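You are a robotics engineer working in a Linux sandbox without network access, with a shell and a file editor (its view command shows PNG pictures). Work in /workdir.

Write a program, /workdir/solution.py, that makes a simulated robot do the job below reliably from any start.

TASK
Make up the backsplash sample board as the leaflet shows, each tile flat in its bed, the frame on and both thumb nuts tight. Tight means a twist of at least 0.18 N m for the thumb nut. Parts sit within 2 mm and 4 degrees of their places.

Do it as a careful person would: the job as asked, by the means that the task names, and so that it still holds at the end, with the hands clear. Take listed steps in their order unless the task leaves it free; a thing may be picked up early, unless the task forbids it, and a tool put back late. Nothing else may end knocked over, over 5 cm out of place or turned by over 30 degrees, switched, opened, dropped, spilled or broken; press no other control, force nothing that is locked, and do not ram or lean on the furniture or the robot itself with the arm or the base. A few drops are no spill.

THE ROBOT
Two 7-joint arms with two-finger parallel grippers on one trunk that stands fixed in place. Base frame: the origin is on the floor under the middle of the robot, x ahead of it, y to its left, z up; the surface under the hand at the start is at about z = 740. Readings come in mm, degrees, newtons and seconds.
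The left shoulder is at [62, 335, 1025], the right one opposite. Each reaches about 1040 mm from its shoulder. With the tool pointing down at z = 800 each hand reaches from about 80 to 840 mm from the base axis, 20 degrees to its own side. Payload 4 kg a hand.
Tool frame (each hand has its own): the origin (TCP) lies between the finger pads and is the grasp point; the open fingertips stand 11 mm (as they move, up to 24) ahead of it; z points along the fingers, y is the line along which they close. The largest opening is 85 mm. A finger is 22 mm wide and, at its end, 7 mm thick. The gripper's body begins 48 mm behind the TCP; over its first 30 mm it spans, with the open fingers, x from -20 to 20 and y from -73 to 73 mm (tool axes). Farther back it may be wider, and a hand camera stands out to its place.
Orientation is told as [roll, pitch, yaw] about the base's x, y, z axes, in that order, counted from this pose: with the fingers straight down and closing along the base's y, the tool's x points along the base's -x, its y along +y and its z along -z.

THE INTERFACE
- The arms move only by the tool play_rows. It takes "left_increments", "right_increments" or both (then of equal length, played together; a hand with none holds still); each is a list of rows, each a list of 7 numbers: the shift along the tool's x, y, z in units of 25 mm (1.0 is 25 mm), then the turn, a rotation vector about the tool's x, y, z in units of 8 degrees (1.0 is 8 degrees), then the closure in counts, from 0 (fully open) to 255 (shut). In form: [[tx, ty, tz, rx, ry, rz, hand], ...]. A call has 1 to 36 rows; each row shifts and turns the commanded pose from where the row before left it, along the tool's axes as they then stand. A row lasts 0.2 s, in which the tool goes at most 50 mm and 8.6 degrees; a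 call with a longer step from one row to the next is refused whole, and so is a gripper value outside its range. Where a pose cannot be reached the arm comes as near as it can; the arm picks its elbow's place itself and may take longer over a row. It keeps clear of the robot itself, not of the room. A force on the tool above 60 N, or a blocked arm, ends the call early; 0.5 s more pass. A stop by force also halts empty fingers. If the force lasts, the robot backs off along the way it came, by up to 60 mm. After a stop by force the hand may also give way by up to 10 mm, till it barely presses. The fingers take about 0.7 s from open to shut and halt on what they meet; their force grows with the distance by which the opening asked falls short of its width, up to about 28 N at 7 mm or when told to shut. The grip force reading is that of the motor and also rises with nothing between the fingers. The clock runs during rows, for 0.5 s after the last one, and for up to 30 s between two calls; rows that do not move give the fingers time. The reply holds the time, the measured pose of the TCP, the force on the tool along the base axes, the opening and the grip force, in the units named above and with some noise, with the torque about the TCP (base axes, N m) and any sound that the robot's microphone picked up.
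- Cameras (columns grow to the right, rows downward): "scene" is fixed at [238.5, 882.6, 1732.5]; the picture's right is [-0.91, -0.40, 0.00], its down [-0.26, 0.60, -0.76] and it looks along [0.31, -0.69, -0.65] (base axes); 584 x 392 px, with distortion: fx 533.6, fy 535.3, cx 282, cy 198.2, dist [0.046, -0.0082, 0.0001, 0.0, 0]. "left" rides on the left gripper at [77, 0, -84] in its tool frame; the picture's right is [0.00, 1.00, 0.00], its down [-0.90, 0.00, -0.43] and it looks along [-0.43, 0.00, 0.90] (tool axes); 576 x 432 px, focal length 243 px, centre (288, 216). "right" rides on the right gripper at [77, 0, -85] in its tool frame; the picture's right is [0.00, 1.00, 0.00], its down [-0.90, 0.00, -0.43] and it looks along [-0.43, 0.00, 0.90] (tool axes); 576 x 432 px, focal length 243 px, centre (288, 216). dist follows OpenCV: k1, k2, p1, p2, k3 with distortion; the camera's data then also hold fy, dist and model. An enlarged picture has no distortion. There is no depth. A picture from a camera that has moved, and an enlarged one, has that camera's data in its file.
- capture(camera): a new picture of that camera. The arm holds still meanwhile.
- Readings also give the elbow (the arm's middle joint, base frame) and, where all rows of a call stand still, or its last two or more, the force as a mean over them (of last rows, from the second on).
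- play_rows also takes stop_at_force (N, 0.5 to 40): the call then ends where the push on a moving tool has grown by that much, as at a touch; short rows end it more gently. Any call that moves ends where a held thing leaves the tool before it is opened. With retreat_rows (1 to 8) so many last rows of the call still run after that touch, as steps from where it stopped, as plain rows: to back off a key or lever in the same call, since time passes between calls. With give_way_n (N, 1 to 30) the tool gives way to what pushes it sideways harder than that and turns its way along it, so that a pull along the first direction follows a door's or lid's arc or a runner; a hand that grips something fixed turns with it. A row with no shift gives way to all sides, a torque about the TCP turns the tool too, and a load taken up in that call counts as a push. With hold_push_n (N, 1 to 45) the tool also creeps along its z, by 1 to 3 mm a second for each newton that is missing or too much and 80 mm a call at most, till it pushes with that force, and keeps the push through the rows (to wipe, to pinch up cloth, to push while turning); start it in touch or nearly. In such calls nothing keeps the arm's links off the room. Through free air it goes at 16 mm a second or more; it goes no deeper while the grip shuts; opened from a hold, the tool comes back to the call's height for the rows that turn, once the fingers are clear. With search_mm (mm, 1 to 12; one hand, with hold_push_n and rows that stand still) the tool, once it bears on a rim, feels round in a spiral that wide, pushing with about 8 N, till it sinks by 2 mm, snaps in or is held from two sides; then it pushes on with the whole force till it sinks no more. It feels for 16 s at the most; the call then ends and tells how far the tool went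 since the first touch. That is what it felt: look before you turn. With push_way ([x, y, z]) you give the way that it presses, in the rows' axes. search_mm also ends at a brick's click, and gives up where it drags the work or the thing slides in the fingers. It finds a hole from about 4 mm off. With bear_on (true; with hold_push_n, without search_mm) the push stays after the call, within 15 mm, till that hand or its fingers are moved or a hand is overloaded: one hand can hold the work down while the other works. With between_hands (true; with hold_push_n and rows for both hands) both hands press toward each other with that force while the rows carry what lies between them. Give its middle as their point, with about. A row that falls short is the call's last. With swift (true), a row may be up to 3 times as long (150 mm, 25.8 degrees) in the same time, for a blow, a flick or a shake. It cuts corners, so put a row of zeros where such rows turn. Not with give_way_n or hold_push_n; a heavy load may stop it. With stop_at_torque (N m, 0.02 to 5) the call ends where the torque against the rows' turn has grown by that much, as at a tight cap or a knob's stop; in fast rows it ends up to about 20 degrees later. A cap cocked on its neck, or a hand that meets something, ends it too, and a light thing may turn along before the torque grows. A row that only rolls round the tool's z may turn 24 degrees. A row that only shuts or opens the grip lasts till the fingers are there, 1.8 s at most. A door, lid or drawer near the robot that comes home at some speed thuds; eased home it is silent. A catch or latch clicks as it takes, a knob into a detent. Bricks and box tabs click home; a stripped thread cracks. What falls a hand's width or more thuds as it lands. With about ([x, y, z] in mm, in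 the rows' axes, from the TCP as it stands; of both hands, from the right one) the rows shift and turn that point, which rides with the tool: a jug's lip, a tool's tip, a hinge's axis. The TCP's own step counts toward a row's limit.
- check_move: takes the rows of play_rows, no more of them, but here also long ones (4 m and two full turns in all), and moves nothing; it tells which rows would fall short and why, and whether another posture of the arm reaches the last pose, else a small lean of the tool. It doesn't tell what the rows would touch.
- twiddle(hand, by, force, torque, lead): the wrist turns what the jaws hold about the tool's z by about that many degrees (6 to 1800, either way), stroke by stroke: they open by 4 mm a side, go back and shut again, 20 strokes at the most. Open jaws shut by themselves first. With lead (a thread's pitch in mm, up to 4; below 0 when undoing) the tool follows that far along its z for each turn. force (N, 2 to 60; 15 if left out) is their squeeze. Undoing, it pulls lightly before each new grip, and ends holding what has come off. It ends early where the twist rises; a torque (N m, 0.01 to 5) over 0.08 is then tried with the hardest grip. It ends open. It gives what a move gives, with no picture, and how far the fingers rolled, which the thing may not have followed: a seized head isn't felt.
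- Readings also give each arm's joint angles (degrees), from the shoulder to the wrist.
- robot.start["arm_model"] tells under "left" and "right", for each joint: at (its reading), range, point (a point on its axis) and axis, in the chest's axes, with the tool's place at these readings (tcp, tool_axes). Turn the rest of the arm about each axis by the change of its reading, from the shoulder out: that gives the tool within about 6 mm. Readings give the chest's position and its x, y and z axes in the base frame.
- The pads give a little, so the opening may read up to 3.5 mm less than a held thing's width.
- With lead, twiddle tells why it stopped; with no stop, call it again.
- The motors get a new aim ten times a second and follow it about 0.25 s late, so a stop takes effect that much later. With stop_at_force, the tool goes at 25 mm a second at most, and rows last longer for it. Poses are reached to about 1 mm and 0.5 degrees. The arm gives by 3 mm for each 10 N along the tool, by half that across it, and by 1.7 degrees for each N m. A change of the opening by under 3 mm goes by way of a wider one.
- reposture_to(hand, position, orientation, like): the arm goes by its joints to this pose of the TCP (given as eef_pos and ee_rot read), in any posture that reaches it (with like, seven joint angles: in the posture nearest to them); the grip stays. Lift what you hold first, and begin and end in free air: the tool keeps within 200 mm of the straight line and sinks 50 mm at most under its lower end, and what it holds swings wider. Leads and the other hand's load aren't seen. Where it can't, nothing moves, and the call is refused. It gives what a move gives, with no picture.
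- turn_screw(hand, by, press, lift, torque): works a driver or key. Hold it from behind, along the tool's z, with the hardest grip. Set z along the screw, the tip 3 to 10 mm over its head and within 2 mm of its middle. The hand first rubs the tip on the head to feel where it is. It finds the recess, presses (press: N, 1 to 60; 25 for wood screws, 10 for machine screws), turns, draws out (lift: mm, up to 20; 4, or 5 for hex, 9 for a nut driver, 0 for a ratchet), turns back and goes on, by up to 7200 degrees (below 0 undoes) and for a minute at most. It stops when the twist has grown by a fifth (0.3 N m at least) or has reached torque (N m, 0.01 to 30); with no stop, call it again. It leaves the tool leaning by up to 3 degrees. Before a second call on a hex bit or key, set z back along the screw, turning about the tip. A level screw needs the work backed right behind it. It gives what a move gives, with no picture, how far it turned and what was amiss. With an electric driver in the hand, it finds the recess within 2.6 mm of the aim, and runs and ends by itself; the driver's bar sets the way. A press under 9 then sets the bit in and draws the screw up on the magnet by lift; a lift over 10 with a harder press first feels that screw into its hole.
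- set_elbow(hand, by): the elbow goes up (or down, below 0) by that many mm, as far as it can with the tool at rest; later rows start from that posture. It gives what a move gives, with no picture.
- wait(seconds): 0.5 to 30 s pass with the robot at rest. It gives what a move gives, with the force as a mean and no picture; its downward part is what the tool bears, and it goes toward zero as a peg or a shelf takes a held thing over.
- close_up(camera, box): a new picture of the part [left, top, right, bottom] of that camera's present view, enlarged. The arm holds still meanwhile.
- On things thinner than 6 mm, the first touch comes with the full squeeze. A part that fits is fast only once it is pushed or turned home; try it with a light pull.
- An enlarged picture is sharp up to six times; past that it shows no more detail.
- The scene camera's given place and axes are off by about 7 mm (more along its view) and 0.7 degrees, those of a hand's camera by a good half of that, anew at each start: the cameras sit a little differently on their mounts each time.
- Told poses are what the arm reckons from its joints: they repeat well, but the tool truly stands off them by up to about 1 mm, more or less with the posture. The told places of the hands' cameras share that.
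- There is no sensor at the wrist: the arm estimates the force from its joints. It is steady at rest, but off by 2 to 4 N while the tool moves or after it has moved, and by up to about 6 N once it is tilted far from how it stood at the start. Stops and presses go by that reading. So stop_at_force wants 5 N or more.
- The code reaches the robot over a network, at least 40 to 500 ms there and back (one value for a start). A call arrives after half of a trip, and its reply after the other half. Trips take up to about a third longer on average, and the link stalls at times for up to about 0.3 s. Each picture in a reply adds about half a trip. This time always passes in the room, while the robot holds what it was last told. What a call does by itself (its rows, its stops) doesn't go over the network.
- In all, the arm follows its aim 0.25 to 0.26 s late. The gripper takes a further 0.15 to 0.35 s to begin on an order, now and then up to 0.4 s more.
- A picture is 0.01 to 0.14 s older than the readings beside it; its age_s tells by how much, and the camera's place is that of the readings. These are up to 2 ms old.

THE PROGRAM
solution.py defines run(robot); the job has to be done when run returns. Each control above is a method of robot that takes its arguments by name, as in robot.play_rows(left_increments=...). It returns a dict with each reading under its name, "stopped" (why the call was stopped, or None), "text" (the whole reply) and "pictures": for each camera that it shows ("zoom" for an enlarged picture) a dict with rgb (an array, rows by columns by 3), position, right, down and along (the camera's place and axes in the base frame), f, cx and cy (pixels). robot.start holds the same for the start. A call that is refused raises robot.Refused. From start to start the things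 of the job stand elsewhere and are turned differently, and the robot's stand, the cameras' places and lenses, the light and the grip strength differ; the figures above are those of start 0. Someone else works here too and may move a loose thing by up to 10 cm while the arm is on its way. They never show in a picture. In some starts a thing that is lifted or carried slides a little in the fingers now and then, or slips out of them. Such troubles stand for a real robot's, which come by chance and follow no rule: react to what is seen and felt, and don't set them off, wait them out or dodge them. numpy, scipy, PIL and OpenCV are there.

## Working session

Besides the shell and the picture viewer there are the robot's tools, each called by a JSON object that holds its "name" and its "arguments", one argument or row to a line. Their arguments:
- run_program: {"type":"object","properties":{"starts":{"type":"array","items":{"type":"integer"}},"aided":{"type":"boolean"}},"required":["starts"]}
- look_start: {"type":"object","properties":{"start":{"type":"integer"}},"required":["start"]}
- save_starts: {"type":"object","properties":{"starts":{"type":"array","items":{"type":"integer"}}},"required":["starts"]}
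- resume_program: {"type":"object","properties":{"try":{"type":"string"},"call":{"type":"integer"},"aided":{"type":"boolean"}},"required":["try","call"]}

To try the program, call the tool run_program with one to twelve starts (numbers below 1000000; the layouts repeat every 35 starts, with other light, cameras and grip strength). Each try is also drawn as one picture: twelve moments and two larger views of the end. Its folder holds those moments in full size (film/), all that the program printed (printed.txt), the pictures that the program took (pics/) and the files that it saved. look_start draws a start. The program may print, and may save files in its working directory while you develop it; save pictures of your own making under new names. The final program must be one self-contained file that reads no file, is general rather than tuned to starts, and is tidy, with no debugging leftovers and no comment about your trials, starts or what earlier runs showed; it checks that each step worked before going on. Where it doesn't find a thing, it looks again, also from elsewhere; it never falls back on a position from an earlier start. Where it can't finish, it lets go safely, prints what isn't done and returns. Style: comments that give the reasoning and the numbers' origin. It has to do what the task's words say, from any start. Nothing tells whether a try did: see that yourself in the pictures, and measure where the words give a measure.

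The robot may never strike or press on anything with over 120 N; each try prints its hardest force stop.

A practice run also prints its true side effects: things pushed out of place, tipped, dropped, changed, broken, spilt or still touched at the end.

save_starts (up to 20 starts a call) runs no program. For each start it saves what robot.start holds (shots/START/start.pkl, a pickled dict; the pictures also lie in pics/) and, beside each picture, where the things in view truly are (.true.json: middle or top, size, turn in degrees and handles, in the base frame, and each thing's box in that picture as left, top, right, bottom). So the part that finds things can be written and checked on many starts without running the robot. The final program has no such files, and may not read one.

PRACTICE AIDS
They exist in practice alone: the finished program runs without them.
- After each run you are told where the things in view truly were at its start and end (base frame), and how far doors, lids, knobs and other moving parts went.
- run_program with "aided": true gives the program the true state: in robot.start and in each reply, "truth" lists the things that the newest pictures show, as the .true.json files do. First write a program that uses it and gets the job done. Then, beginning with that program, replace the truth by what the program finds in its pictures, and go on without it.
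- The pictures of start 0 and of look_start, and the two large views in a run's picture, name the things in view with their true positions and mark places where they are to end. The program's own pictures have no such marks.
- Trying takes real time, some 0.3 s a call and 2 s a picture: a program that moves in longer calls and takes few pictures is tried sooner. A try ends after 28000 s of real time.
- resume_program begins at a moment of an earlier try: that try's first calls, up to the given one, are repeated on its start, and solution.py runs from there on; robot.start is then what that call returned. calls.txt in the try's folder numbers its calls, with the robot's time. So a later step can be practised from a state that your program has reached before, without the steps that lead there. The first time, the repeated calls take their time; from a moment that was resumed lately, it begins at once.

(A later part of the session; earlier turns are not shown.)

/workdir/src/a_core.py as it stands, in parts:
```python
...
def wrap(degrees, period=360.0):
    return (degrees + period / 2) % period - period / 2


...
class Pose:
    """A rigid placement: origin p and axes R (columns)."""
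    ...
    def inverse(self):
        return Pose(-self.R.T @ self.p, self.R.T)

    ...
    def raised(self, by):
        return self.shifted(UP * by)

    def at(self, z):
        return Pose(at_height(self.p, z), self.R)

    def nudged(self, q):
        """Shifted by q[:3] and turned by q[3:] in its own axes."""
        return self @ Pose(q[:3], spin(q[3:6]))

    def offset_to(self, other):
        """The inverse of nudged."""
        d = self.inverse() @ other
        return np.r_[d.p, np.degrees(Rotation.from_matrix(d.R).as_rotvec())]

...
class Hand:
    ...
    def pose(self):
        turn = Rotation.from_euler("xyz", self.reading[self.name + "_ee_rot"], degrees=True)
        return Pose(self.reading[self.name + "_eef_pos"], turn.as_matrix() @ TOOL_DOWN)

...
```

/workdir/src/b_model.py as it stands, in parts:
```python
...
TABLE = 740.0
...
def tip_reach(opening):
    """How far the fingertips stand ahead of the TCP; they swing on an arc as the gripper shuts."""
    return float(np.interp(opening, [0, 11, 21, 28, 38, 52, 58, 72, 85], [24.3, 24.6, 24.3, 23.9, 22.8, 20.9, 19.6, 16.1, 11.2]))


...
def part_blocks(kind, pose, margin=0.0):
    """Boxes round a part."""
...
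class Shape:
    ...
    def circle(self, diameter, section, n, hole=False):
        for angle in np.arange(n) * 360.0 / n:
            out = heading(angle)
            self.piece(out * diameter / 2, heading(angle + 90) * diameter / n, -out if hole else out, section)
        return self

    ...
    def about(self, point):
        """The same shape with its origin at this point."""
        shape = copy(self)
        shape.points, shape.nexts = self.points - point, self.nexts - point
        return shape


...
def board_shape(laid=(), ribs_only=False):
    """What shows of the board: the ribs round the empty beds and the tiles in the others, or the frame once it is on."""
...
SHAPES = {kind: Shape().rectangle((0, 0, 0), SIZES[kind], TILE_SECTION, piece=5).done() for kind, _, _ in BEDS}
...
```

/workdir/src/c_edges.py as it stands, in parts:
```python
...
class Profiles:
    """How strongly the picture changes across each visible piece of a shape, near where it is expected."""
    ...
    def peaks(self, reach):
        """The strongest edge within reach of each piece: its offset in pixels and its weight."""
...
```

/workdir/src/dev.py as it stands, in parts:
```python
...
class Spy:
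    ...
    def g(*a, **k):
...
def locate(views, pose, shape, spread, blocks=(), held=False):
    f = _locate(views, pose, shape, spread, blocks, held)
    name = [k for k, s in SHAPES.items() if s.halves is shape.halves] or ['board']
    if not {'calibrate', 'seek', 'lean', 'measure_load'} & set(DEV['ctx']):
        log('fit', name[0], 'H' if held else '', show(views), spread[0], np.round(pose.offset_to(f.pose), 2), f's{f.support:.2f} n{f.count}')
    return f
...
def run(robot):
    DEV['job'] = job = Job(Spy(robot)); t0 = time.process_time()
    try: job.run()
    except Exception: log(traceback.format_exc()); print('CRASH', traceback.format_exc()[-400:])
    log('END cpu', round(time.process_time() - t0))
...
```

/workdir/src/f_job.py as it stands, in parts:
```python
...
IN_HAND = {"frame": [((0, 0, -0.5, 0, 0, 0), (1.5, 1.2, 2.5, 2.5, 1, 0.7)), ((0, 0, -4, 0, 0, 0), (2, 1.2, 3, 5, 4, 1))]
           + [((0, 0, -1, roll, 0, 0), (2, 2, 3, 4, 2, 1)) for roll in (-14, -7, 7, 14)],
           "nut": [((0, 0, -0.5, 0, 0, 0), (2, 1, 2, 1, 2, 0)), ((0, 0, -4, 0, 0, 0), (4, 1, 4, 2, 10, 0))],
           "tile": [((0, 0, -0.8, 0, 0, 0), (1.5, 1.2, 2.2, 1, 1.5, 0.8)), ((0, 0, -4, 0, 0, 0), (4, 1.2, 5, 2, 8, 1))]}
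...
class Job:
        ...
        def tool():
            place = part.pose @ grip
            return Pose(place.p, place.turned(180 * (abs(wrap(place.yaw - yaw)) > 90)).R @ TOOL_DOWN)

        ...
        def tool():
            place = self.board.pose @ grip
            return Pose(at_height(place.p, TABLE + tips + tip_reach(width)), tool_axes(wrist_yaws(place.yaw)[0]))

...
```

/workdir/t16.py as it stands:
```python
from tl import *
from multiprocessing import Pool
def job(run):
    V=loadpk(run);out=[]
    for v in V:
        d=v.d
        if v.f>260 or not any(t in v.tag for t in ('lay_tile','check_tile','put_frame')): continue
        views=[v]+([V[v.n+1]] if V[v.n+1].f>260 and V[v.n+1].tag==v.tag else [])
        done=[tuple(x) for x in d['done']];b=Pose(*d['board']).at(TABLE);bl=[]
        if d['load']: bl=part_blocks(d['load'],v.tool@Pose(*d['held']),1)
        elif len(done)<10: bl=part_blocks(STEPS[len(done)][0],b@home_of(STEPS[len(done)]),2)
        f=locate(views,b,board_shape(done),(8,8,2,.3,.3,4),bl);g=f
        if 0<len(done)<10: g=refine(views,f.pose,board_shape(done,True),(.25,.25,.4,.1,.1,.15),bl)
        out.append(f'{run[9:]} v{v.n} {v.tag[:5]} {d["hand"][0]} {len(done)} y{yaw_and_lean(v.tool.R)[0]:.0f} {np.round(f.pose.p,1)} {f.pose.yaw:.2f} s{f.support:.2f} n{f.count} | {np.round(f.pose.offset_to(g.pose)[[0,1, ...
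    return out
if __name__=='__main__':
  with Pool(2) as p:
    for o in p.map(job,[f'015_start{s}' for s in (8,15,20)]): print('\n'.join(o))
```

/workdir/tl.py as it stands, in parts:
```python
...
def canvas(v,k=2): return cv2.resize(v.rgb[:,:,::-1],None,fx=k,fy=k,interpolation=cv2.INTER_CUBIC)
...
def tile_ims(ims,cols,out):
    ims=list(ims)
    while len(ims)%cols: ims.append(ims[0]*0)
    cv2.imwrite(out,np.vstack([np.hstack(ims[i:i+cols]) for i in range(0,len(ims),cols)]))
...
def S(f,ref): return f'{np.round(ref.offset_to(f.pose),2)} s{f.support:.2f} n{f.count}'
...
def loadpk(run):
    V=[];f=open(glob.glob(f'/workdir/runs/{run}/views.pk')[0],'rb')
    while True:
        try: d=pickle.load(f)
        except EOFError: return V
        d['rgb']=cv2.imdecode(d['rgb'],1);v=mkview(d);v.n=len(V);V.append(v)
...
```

```bash
cd /workdir && sed -i 's/for v in V:/for v in V[:-1]:/' t16.py && time python3 t16.py | sed 's/  */ /g'
```

```text
8 v19 lay_t l 0 y272 [689.2 256.8 739.1] 91.51 s0.67 n136 | [0. 0. 0. 0.] s0.67 n136
8 v21 check l 0 y271 [689.5 256.9 739.3] 91.43 s0.76 n203 | [0. 0. 0. 0.] s0.76 n203
8 v24 lay_t l 1 y271 [689.7 256.8 739.1] 91.52 s0.73 n116 | [ 0. -0. -0. 0.] s0.71 n108
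8 v26 lay_t l 1 y271 [690. 256.6 738.9] 91.46 s0.73 n116 | [-0. -0. -0. 0.] s0.72 n108
8 v28 check l 1 y271 [689.6 256.6 739.1] 91.49 s0.76 n190 | [-0. 0. 0.1 0. ] s0.74 n162
8 v31 lay_t l 2 y92 [689.2 257.2 738.6] 91.47 s0.83 n106 | [ 0.1 -0.2 -0.2 -0. ] s0.84 n76
8 v33 check l 2 y92 [688.9 257. 738.8] 91.47 s0.83 n216 | [ 0.1 -0. -0.2 -0. ] s0.88 n170
8 v40 lay_t l 3 y271 [689.5 256.4 739. ] 91.41 s0.80 n151 | [ 0. -0. -0. 0.] s0.81 n108
8 v42 lay_t l 3 y271 [689.6 256.5 739. ] 91.42 s0.83 n153 | [-0. 0. -0. -0.] s0.82 n108
8 v44 check l 3 y271 [689.4 256.4 739.2] 91.36 s0.81 n218 | [-0.1 0. 0. 0. ] s0.83 n158
8 v47 lay_t l 4 y91 [689.4 257.3 738.8] 91.52 s0.77 n154 | [ 0.2 0. 0. -0. ] s0.82 n104
8 v49 check l 4 y92 [689.4 257.3 739.2] 91.50 s0.76 n208 | [ 0. -0. -0. 0.] s0.75 n137
8 v53 lay_t l 5 y91 [689. 256.8 738.8] 91.61 s0.82 n78 | [ 0. -0. -0.1 -0. ] s0.89 n59
8 v55 check l 5 y91 [689.2 257. 738.4] 91.47 s0.82 n180 | [ 0. 0. -0.1 0. ] s0.92 n114
8 v58 lay_t l 6 y91 [689. 257. 739.] 91.51 s0.76 n180 | [ 0.1 -0.2 -0.1 -0. ] s0.77 n96
8 v60 check l 6 y91 [689.2 256.7 739.1] 91.51 s0.71 n226 | [ 0.1 -0.1 -0.4 0. ] s0.79 n124
8 v66 lay_t l 7 y91 [689.4 257. 739.5] 91.44 s0.69 n126 | [ 0.2 -0.1 -0.5 0. ] s0.85 n65
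8 v68 lay_t l 7 y90 [689.1 257. 739.5] 91.58 s0.77 n151 | [ 0.2 -0.2 -0.6 -0.1] s0.94 n75
8 v70 lay_t l 7 y90 [689.4 257.1 739. ] 91.64 s0.73 n136 | [ 0.2 -0.1 -0.2 -0.2] s0.77 n64
8 v72 check l 7 y91 [689.2 257. 740.1] 91.47 s0.68 n150 | [ 0.1 -0.2 -0.8 -0. ] s0.69 n64
8 v75 lay_t l 8 y91 [688.9 256.8 739.3] 91.48 s0.77 n108 | [0. 0. 0.1 0. ] s0.94 n46
8 v77 check l 8 y91 [688.9 256.2 739.2] 91.41 s0.74 n164 | [ 0.1 0. -0.1 0. ] s0.91 n71
8 v92 lay_t l 9 y92 [689.1 256.8 739.2] 91.63 s0.80 n138 | [ 0.1 -0.1 0.1 -0.1] s1.00 n13
8 v102 lay_t l 9 y91 [689.1 257. 739.1] 91.61 s0.79 n139 | [ 0. -0.1 0.1 -0.1] s1.00 n13
8 v130 lay_t l 9 y91 [689.4 256.5 739.3] 91.34 s0.81 n138 | [0.4 0.1 0.1 0.1] s1.00 n13
15 v22 lay_t l 0 y261 [643.9 30.5 739.4] -98.09 s0.80 n120 | [0. 0. 0. 0.] s0.80 n120
15 v24 check l 0 y262 [644. 30.5 739.3] -98.15 s0.84 n216 | [0. 0. 0. 0.] s0.84 n216
15 v27 lay_t r 1 y82 [644.7 31.5 739.1] -98.27 s0.82 n100 | [0. 0.1 0.1 0. ] s0.81 n94
15 v29 check r 1 y82 [644.7 30.7 739.4] -98.27 s0.81 n185 | [-0. 0. -0. -0.] s0.81 n166
15 v33 lay_t l 2 y262 [643.7 30.6 739. ] -98.11 s0.80 n98 | [-0.1 0. 0.1 -0. ] s0.80 n77
15 v35 check l 2 y262 [643.9 30.3 739.2] -98.09 s0.82 n199 | [-0.1 -0. 0.1 -0. ] s0.86 n163
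15 v38 lay_t l 3 y262 [643.9 30.8 739.3] -98.14 s0.75 n145 | [-0. -0. -0. -0.] s0.84 n122
15 v40 check l 3 y262 [643.9 30.5 739.8] -98.06 s0.87 n239 | [-0. -0. -0.1 -0. ] s0.90 n178
15 v43 lay_t r 4 y82 [644.7 31.1 739. ] -98.25 s0.78 n105 | [-0.1 -0.1 0.1 0.1] s0.94 n71
15 v45 check r 4 y82 [644.7 31.3 739.5] -98.25 s0.78 n216 | [-0.1 -0. -0.1 -0. ] s0.84 n149
15 v49 lay_t l 5 y262 [643.9 30.5 739.4] -98.10 s0.76 n68 | [ 0.1 -0. -0.1 -0. ] s0.88 n58
15 v51 check l 5 y261 [644. 30.5 740.4] -98.20 s0.74 n162 | [-0.2 -0.1 -0.3 0. ] s0.76 n96
15 v58 lay_t r 6 y262 [645.1 31.5 739.6] -98.32 s0.66 n154 | [-0. -0.2 -0.6 0.1] s0.76 n93
15 v60 lay_t r 6 y262 [645. 31.5 739.8] -98.40 s0.63 n135 | [-0.2 -0.3 -0.7 0.1] s0.67 n71
15 v62 check r 6 y262 [644.9 31.4 739.7] -98.36 s0.65 n212 | [ 0. -0.1 -0.3 0.1] s0.73 n110
15 v64 check r 6 y262 [644.7 31.4 739.9] -98.36 s0.65 n207 | [ 0. -0. -0.2 0.1] s0.68 n108
15 v66 check r 6 y262 [644.9 31.4 740.1] -98.34 s0.66 n213 | [-0. -0. -0.1 0. ] s0.70 n112
15 v69 lay_t r 7 y262 [645. 31. 739.3] -98.48 s0.78 n147 | [-0.2 -0.3 -0.3 0.3] s0.88 n69
15 v71 check r 7 y261 [645.1 30.8 739.9] -98.44 s0.77 n168 | [-0.3 -0.2 -0.6 0.1] s0.79 n66
15 v74 lay_t r 8 y262 [644.6 30.2 739. ] -98.70 s0.76 n76 | [-0.1 -0. -0.3 0.1] s0.82 n18
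15 v76 check r 8 y262 [644.6 31.2 739.6] -98.30 s0.78 n184 | [ 0. -0. -0.2 0. ] s0.93 n90
15 v79 lay_t r 9 y262 [644.7 30.8 740. ] -98.52 s0.78 n134 | [-0.2 0. -0.1 0. ] s0.92 n12
15 v81 check r 9 y262 [645. 31. 739.9] -98.24 s0.76 n179 | [-0.1 -0. -0.1 0. ] s1.00 n47
15 v84 put_f l 10 y262 [643.4 30.6 741.1] -98.18 s0.73 n123 | [0. 0. 0. 0.] s0.73 n123
15 v85 put_f l 10 y262 [643.1 30.9 740.6] -98.29 s0.74 n122 | [0. 0. 0. 0.] s0.74 n122
15 v94 put_f l 10 y262 [643. 31. 741.] -98.19 s0.72 n114 | [0. 0. 0. 0.] s0.72 n114
15 v95 put_f l 10 y262 [643.6 30.1 740. ] -97.91 s0.73 n129 | [0. 0. 0. 0.] s0.73 n129
15 v104 put_f l 10 y261 [642.8 31.1 740.9] -98.23 s0.76 n128 | [0. 0. 0. 0.] s0.76 n128
15 v105 put_f l 10 y262 [643. 30.7 740.6] -98.20 s0.77 n142 | [0. 0. 0. 0.] s0.77 n142
15 v106 put_f l 10 y261 [643.8 30.3 740. ] -97.91 s0.73 n131 | [0. 0. 0. 0.] s0.73 n131
15 v107 put_f l 10 y262 [642.6 31.4 741.2] -98.13 s0.83 n126 | [0. 0. 0. 0.] s0.83 n126
15 v117 put_f l 10 y262 [643. 31. 741.2] -98.33 s0.74 n119 | [0. 0. 0. 0.] s0.74 n119
15 v118 put_f l 10 y262 [643.1 30.8 741. ] -98.20 s0.81 n145 | [0. 0. 0. 0.] s0.81 n145
15 v119 put_f l 10 y262 [643.4 30.8 740.5] -98.29 s0.76 n129 | [0. 0. 0. 0.] s0.76 n129
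15 v128 put_f l 10 y262 [643.4 30.6 740.5] -98.03 s0.73 n124 | [0. 0. 0. 0.] s0.73 n124
15 v129 put_f l 10 y262 [643.7 30.5 739.4] -98.00 s0.78 n133 | [0. 0. 0. 0.] s0.78 n133
15 v130 put_f l 10 y262 [643.4 30.7 740.5] -98.04 s0.76 n134 | [0. 0. 0. 0.] s0.76 n134
15 v139 put_f l 10 y262 [644. 30.1 739.7] -98.00 s0.75 n128 | [0. 0. 0. 0.] s0.75 n128
20 v31 lay_t l 0 y267 [622.1 92.7 739.2] -94.70 s0.75 n106 | [0. 0. 0. 0.] s0.75 n106
20 v33 check l 0 y265 [622.2 92.8 739.3] -94.73 s0.82 n203 | [0. 0. 0. 0.] s0.82 n203
20 v39 lay_t l 1 y265 [623.1 92.7 739.3] -94.70 s0.74 n152 | [-0. -0. -0. 0.] s0.72 n124
20 v41 check l 1 y266 [622.9 92.7 739.5] -94.75 s0.81 n217 | [-0.1 -0. -0. 0. ] s0.81 n195
20 v45 lay_t l 2 y265 [621.9 92.7 739. ] -94.76 s0.83 n92 | [-0. -0. 0. -0.] s0.83 n74
20 v47 lay_t l 2 y266 [622. 92.4 738.9] -94.70 s0.81 n84 | [ 0. -0. -0. -0.] s0.81 n65
20 v49 check l 2 y266 [621.6 92.5 739.1] -94.71 s0.74 n164 | [-0.2 -0. -0. -0. ] s0.80 n135
20 v52 lay_t l 3 y86 [621.5 92.7 739. ] -94.73 s0.75 n158 | [ 0. -0. -0. 0.] s0.81 n122
20 v54 check l 3 y85 [621.6 92.4 738.9] -94.75 s0.75 n217 | [ 0. 0. -0. 0.] s0.78 n160
20 v57 lay_t r 4 y265 [621.2 92.3 740. ] -94.17 s0.73 n151 | [ 0. -0. -0.1 0.1] s0.80 n98
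20 v59 check r 4 y266 [621.3 92.3 740. ] -94.24 s0.72 n199 | [ 0. -0. -0. 0.] s0.77 n127
20 v63 lay_t l 5 y266 [621.7 91.9 739.6] -94.95 s0.56 n42 | [-0.5 0.2 -0.1 0.2] s0.57 n31
20 v65 check l 5 y265 [621.6 91.8 738.7] -94.76 s0.73 n123 | [-0.3 -0.1 -0.1 -0. ] s0.81 n69
20 v76 lay_t l 6 y265 [622.5 92.5 739.1] -94.74 s0.63 n140 | [-0. -0.1 -0.2 0. ] s0.74 n92
20 v78 lay_t l 6 y265 [622.5 92.5 739.1] -94.77 s0.62 n163 | [-0. -0.2 -0.6 0.1] s0.71 n98
20 v80 lay_t l 6 y265 [622.3 92.2 739.3] -94.78 s0.59 n171 | [-0. -0.2 -0.6 0.1] s0.74 n120
20 v82 check l 6 y265 [622.5 92.7 739.7] -94.69 s0.60 n194 | [ 0.1 -0.3 -0.6 0. ] s0.60 n97
20 v84 check l 6 y265 [622.5 92.5 739.8] -94.67 s0.60 n186 | [ 0.1 -0.1 -0.2 0. ] s0.62 n84
20 v87 lay_t l 7 y266 [623.1 91.9 739.4] -94.84 s0.56 n108 | [ 0.1 -0.3 -0.7 -0. ] s0.66 n51
20 v89 lay_t l 7 y266 [623.1 92.7 739.5] -94.72 s0.50 n101 | [ 0.1 -0.3 -0.7 -0.1] s0.66 n53
20 v91 lay_t l 7 y266 [623.3 92.1 739.5] -94.93 s0.58 n107 | [-0. -0.4 -0.8 0.1] s0.71 n52
20 v93 check l 7 y265 [622.9 92.1 739.6] -95.07 s0.66 n148 | [-0.1 -0.1 -0.3 0.3] s0.76 n65
20 v95 check l 7 y265 [622.9 92.1 739.3] -95.05 s0.65 n147 | [-0.2 -0.1 -0.2 0.2] s0.73 n63
20 v97 check l 7 y265 [623.1 92. 739.5] -95.09 s0.65 n146 | [-0.1 -0.2 -0.3 0.3] s0.77 n66
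20 v99 check l 7 y265 [622.9 92.1 739.4] -94.90 s0.65 n148 | [-0.1 0. -0.2 0.2] s0.73 n63
20 v108 check r 7 y85 [622.2 92.4 739.4] -94.35 s0.64 n148 | [-0. 0. -0.1 0.1] s0.78 n59
20 v110 check r 7 y85 [622.2 92.5 739.5] -94.32 s0.68 n154 | [-0.1 0.1 -0.1 0.2] s0.75 n54
20 v112 check r 7 y85 [622.5 92.8 738.9] -94.24 s0.68 n152 | [-0.1 -0. -0.1 0.1] s0.75 n57
20 v114 check r 7 y85 [622.7 92.7 738.8] -94.45 s0.65 n152 | [-0.1 -0. -0.1 0.1] s0.73 n58
20 v120 lay_t l 8 y265 [622. 91.2 738.6] -94.96 s0.72 n71 | [-0.1 0. -0.1 0. ] s0.77 n17
20 v122 check l 8 y266 [622. 92.2 739.3] -94.70 s0.66 n145 | [ 0. -0. -0.2 0. ] s0.81 n79
20 v124 check l 8 y265 [622.3 92.2 739.5] -94.77 s0.72 n160 | [ 0.1 -0.1 -0.5 -0. ] s0.90 n90
20 v129 lay_t r 9 y85 [622.6 93.1 739. ] -94.40 s0.79 n101 | [-0. 0. 0. 0.] s0.86 n31
20 v131 check r 9 y86 [622.4 92.7 738.9] -94.32 s0.62 n147 | [ 0. -0.1 -0.2 0.1] s0.77 n54
20 v133 check r 9 y86 [622.4 92. 739. ] -94.32 s0.64 n147 | [ 0. -0.1 -0.2 0. ] s0.94 n65
20 v136 put_f l 10 y265 [622.7 91.2 738.4] -94.59 s0.65 n100 | [0. 0. 0. 0.] s0.65 n100
20 v137 put_f l 10 y266 [622.9 91.2 738.5] -94.46 s0.68 n109 | [0. 0. 0. 0.] s0.68 n109
20 v138 put_f l 10 y266 [622.2 91.6 739. ] -94.71 s0.65 n104 | [0. 0. 0. 0.] s0.65 n104
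20 v147 put_f l 10 y265 [622.7 91.2 738.3] -94.60 s0.63 n98 | [0. 0. 0. 0.] s0.63 n98
20 v148 put_f l 10 y266 [622.5 91.4 738.5] -94.57 s0.65 n106 | [0. 0. 0. 0.] s0.65 n106
20 v157 put_f l 10 y265 [623.7 93.3 741. ] -94.88 s0.68 n96 | [0. 0. 0. 0.] s0.68 n96
20 v158 put_f l 10 y265 [623.7 92.8 740.7] -94.79 s0.71 n104 | [0. 0. 0. 0.] s0.71 n104
20 v159 put_f l 10 y265 [624.1 93.4 740.8] -94.47 s0.66 n94 | [0. 0. 0. 0.] s0.66 n94
real	0m11.302s
user	0m20.990s
sys	0m0.778s
```

```bash
cd /workdir && cat > t17.py <<'E'
from tl import *
from multiprocessing import Pool
def job(run):
    V=loadpk(run);out=[];nom=None
    for v in V[:-1]:
        d=v.d
        if 'put_frame' not in v.tag: nom=None; continue
        nom=nom or Pose(*d['held'])
        grip=Pose(nom.inverse()([0,0,tip_reach(v.opening)-3]));shape=SHAPES['frame'].about(grip.p)
        fits=[locate([v],(v.tool@nom@grip).nudged(np.array(m,float)),shape,s,held=True) for m,s in IN_HAND['frame']]
        k=max(range(len(fits)),key=lambda i:fits[i].merit*(1.15 if i==0 else 1));F=fits[k];fp=F.pose@grip.inverse()
        done=[tuple(x) for x in d['done']];b=Pose(*d['board']).at(TABLE);bl=part_blocks('frame',fp,1)
        f=locate([v],b,board_shape(done),(8,8,2,.3,.3,4),bl);g=locate([v],b.raised(-.5),board_shape(done),(8,8,0,0,0,4),bl)
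        out.append(f'{run[9:]} v{v.n} k{k} {np.round((v.tool@nom@grip).offset_to(F.pose),1)} s{F.support:.2f} n{F.count} (0: {fits[0].support:.2f} {fits[0].count}) | {np.round(f.pose.p,1)} {f.pose.yaw:.2f} s{f.support:.2f} n{f.count} | {np.round(g.pose.p[:2],1)} {g.pose.yaw:.2f} s{g.support:.2f} n{g.count} | rel {np.round(g.pose.inverse()(fp.p),1)} {wrap(fp.yaw-g.pose.yaw,180):.1f}')
    return out
if __name__=='__main__':
  with Pool(2) as p:
    for o in p.map(job,['014_start0']+[f'015_start{s}' for s in (2,15,20,26)]): print('\n'.join(o))
E
python3 t17.py | sed 's/  */ /g'
```

```text
0 v90 k5 [ 1.3 -0.3 -4.2 14.8 -0.2 -0.1] s0.76 n67 (0: 0.96 49) | [ 641.5 -103.1 738.8] -87.10 s0.68 n109 | [ 641. -102.6] -87.15 s0.65 n104 | rel [-1.7 -3.9 29.6] 0.2
0 v91 k0 [-0.3 -0.5 -2.2 -0.4 0.2 -0.2] s0.98 n50 (0: 0.98 50) | [ 641.9 -102.6 738.6] -86.74 s0.72 n125 | [ 641.1 -102.7] -87.14 s0.63 n114 | rel [-0.2 -0. 49.4] 0.1
0 v92 k0 [ 0. -0.3 -2.3 -0.2 1.1 -0.1] s0.94 n50 (0: 0.94 50) | [ 641.6 -102.5 738.9] -86.77 s0.87 n115 | [ 641.2 -102.7] -87.10 s0.71 n95 | rel [ 0.3 0.2 23. ] -0.2
2 v87 k0 [ 1.1 0.7 -1.5 -0.8 0.2 -0.2] s0.96 n43 (0: 0.96 43) | [ 670.8 -116.1 740.1] -78.36 s0.74 n105 | [ 671.2 -115.6] -78.40 s0.77 n115 | rel [ 0. -1.6 51. ] -0.4
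2 v88 k5 [-1.8 1. -3.4 13.1 0.2 -0.2] s0.70 n63 (0: 0.98 44) | [ 670.9 -115.8 740. ] -78.39 s0.78 n120 | [ 671.2 -115.5] -78.35 s0.78 n119 | rel [ 3.7 -5.9 29.7] 0.0
2 v89 k5 [-2.4 1.5 -3.4 15. 0.1 -0.3] s0.69 n64 (0: 0.89 45) | [ 671.1 -115.6 740.1] -78.37 s0.79 n125 | [ 671.5 -114.9] -78.45 s0.73 n116 | rel [ 5.9 -5.3 4.3] 0.0
2 v119 k0 [ 0. 0.4 -2.2 -0.9 0.1 -0.2] s0.97 n41 (0: 0.97 41) | [ 672.8 -116.3 739.3] -78.53 s0.78 n128 | [ 672.7 -116.4] -78.55 s0.80 n131 | rel [ 0.4 1.6 52.3] 2.9
2 v120 k4 [-0.6 0.9 -1.9 6.2 -0. -0.2] s0.89 n55 (0: 1.00 40) | [ 672.7 -116.4 739.1] -78.53 s0.78 n133 | [ 672.4 -116.4] -78.51 s0.77 n132 | rel [ 4.5 -1.3 41.8] 0.0
2 v121 k0 [-0.9 1.3 -3.1 -0.5 0.2 -0.4] s0.87 n41 (0: 0.87 41) | [ 672.4 -116. 739.3] -78.64 s0.82 n124 | [ 672.3 -116.2] -78.49 s0.83 n119 | rel [ 3.7 0.6 24.8] -0.1
15 v84 k0 [ 0.2 0.1 -1.9 -0.9 -0. 0. ] s0.98 n47 (0: 0.98 47) | [643.4 30.6 741.1] -98.18 s0.73 n123 | [644.5 29.7] -98.09 s0.73 n129 | rel [-1.4 0.8 50.3] 0.1
15 v85 k4 [ 1. 0.5 -1.2 6.2 0. 0.1] s0.87 n60 (0: 0.98 46) | [643.3 30.6 740.3] -98.21 s0.74 n127 | [643.9 30. ] -98.10 s0.73 n128 | rel [-2.9 -1.6 42.4] 0.1
15 v94 k0 [ 0.1 0.1 -1.4 -0.3 0. 0.1] s0.91 n52 (0: 0.91 52) | [643. 31. 741.] -98.19 s0.72 n114 | [644. 30.] -98.06 s0.74 n124 | rel [ 0.2 -0.9 51.8] -0.3
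15 v95 k0 [-0. 0.1 -1.3 -0.3 -0.1 0.1] s0.98 n50 (0: 0.98 50) | [643.6 30.1 740. ] -97.92 s0.72 n128 | [643.8 29.7] -98.14 s0.73 n128 | rel [-1.7 -1.6 53.2] 0.2
15 v104 k0 [ 0.3 0.1 -1.4 -0.5 0.1 0.1] s0.95 n53 (0: 0.95 53) | [642.8 31.1 740.9] -98.23 s0.76 n129 | [643.8 30.1] -98.13 s0.70 n120 | rel [-0.6 -0.6 50.5] -0.5
15 v105 k0 [ 0.1 0.2 -1.3 -0.5 -0. 0.1] s0.98 n44 (0: 0.98 44) | [643.1 30.7 740.6] -98.21 s0.78 n143 | [643.9 30.7] -98.15 s0.71 n133 | rel [-4.8 -1.6 51.6] -0.1
15 v106 k0 [ 0.1 0.1 -1. -0.4 0. 0.1] s0.98 n48 (0: 0.98 48) | [643.8 30.3 740. ] -97.91 s0.73 n131 | [644.1 30. ] -98.08 s0.72 n130 | rel [-3.2 -4.7 53.8] -0.7
15 v107 k0 [-1.3 0.7 -1.7 -0.1 0.2 0.1] s0.90 n48 (0: 0.90 48) | [643.1 31.1 740.7] -98.25 s0.83 n113 | [644. 30.5] -98.17 s0.73 n111 | rel [-2.5 -4.2 27.5] -0.1
15 v117 k0 [ 0.2 0.2 -3.7 -1.9 0.3 -0. ] s0.96 n52 (0: 0.96 52) | [643. 31. 741.2] -98.33 s0.74 n119 | [644.2 29.7] -98.05 s0.68 n117 | rel [ 0.4 -1.6 52.1] 0.1
15 v118 k0 [-1.2 0.2 -3.6 -1.9 0.2 -0. ] s0.96 n55 (0: 0.96 55) | [643.8 29.8 739.8] -98.04 s0.79 n133 | [644. 29.7] -98.09 s0.79 n132 | rel [-4.2 -0.9 53.8] 0.1
15 v119 k4 [-2. 0.6 -3.9 5.1 0.2 -0. ] s0.84 n60 (0: 0.96 48) | [643.3 31. 740.7] -98.30 s0.78 n119 | [644.1 30. ] -98.09 s0.77 n124 | rel [-1. -1.8 42.6] 0.1
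15 v128 k0 [-0.5 0.4 -4.2 -1.9 0. 0.1] s0.89 n50 (0: 0.89 50) | [643.4 30.6 740.5] -98.03 s0.73 n123 | [644.1 29.7] -98.09 s0.75 n127 | rel [-0.3 -0.6 50. ] -0.1
15 v129 k0 [ 0.5 0.4 -3.8 -1.8 -0. 0.1] s0.98 n46 (0: 0.98 46) | [643.1 31.4 740.5] -98.08 s0.83 n150 | [643.8 31.3] -98.15 s0.78 n143 | rel [-4.8 -1.1 51.7] 0.0
15 v130 k0 [ 0.5 0.4 -3.7 -1.8 -0. 0.1] s0.98 n46 (0: 0.98 46) | [643.4 30.7 740.5] -98.04 s0.76 n134 | [644. 30.] -98.09 s0.79 n138 | rel [-2.2 -2. 52. ] -0.1
15 v139 k0 [ 0.4 0. -3.4 -1.9 0. 0.1] s0.98 n48 (0: 0.98 48) | [644. 30.1 739.7] -98.00 s0.75 n128 | [644.1 30. ] -98.06 s0.73 n126 | rel [-4.4 -1.5 52.2] -0.1
20 v136 k0 [ 2. -0.3 -5.1 2.1 -0.2 -0.5] s0.93 n58 (0: 0.93 58) | [623. 91.1 738.2] -94.50 s0.66 n101 | [621.8 91.7] -94.86 s0.57 n88 | rel [-0.6 0.4 43.3] -0.1
20 v137 k0 [ 0.5 -0.3 -4.9 2.2 -0.3 -0.4] s0.91 n57 (0: 0.91 57) | [622.9 91. 738.1] -94.62 s0.64 n96 | [621.7 91.6] -94.93 s0.60 n91 | rel [ 0.5 -0.4 53.8] 0.4
20 v138 k0 [ 0.4 -0.3 -5. 2.2 -0.3 -0.4] s0.91 n57 (0: 0.91 57) | [622.2 91.6 739. ] -94.71 s0.65 n104 | [621.6 91.6] -94.94 s0.56 n93 | rel [-1.8 -0.3 54.5] 0.4
20 v147 k0 [ 1.4 -0.4 -2.7 -0.5 -0. -0.4] s0.98 n50 (0: 0.98 50) | [622.5 91.3 738.5] -94.70 s0.64 n100 | [621.6 91.8] -94.97 s0.57 n93 | rel [-0.6 0.2 50.5] -0.2
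20 v148 k0 [ 0.2 -0.4 -2.8 -0.5 -0. -0.4] s0.98 n49 (0: 0.98 49) | [622.6 91.2 738.3] -94.59 s0.68 n102 | [621.5 91.8] -94.98 s0.59 n93 | rel [ 0.1 0. 55.1] 0.4
20 v157 k0 [-0.4 0.3 -3.4 -0.5 0.1 -0.4] s1.00 n50 (0: 1.00 50) | [623.6 93.3 741. ] -94.89 s0.67 n96 | [622.4 92.5] -95.15 s0.62 n100 | rel [-0.5 1.4 50.1] -0.1
20 v158 k0 [ 0.5 0.4 -3.3 -0.5 0.1 -0.4] s1.00 n50 (0: 1.00 50) | [623.8 92.8 740.8] -94.76 s0.71 n98 | [622.6 92.4] -95.13 s0.65 n100 | rel [-0.1 0.4 52.5] -0.0
20 v159 k3 [-0.3 0.3 -1.9 -4.5 3.6 -0.5] s1.00 n43 (0: 0.87 40) | [624.1 93.4 740.8] -94.47 s0.66 n94 | [623. 92.4] -94.87 s0.60 n94 | rel [-0.9 0.9 35.2] -0.5
26 v111 k5 [ 2.1 0.3 -1.7 12.6 -0.1 0.3] s0.68 n63 (0: 0.88 47) | [ 628.9 -165.4 740.6] 94.61 s0.74 n110 | [ 629.9 -165.8] 94.90 s0.69 n99 | rel [ 2.1 3.6 30.7] -0.6
26 v112 k5 [ 2.5 0.3 -1.9 12.5 -0.1 0.3] s0.68 n66 (0: 0.83 36) | [ 629.8 -165.1 739.8] 94.70 s0.83 n127 | [ 630.1 -165. ] 94.87 s0.70 n103 | rel [ 3.1 4.8 32.1] -0.2
26 v113 k0 [ 1.2 -0.1 -0.7 -0.6 -0.1 0.2] s0.98 n40 (0: 0.98 40) | [ 629.1 -164.9 740.2] 94.38 s0.70 n95 | [ 629.6 -165. ] 94.62 s0.67 n85 | rel [ 1.1 0.6 24.9] -0.0
```

```bash
cd /workdir && cat > t18.py <<'E'
from tl import *
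def dfit(v,pose,shape,bl=(),held=False,k=2):
    im=canvas(v,k);p=Profiles(v,pose,shape,.4,bl,held);o,w=p.peaks(.4)
    good=(w>.3)&(np.abs(o)<np.maximum(.9,.25*p.scale))
    for uv,g,c in zip(p.uv,good,p.crease):
        cv2.circle(im,tuple(int(x*16) for x in (uv+.5)*k-.5),24,((255,200,0) if c else (0,255,0)) if g else ((255,0,255) if c else (0,0,255)),-1,cv2.LINE_AA,4)
    return cv2.resize(im,(576*k,432*k))
if __name__=='__main__':
  ims=[]
  for run,i in (('015_start26',56),('015_start20',46),('015_start8',41)):
    v=loadpk(run)[i];d=v.d;k=d['load'];f=locate([v],v.tool@Pose(*d['held']),SHAPES[k],(1.5,1.2,2.5,1,1.5,.8),held=True)
    print(S(f,v.tool@Pose(*d['held'])));ims.append(dfit(v,f.pose,SHAPES[k],(),True)[60:800,300:850])
  tile_ims(ims,3,'pics/s.png')
E
python3 t18.py
```

```text
[ 0.37  0.71 -0.59 -0.41 -0.15  0.62] s0.69 n25
[ 0.5  -0.46 -1.66 -0.19 -0.15 -0.16] s0.71 n39
[-0.54 -0.02 -2.02 -0.55  0.02 -0.24] s1.00 n23
```

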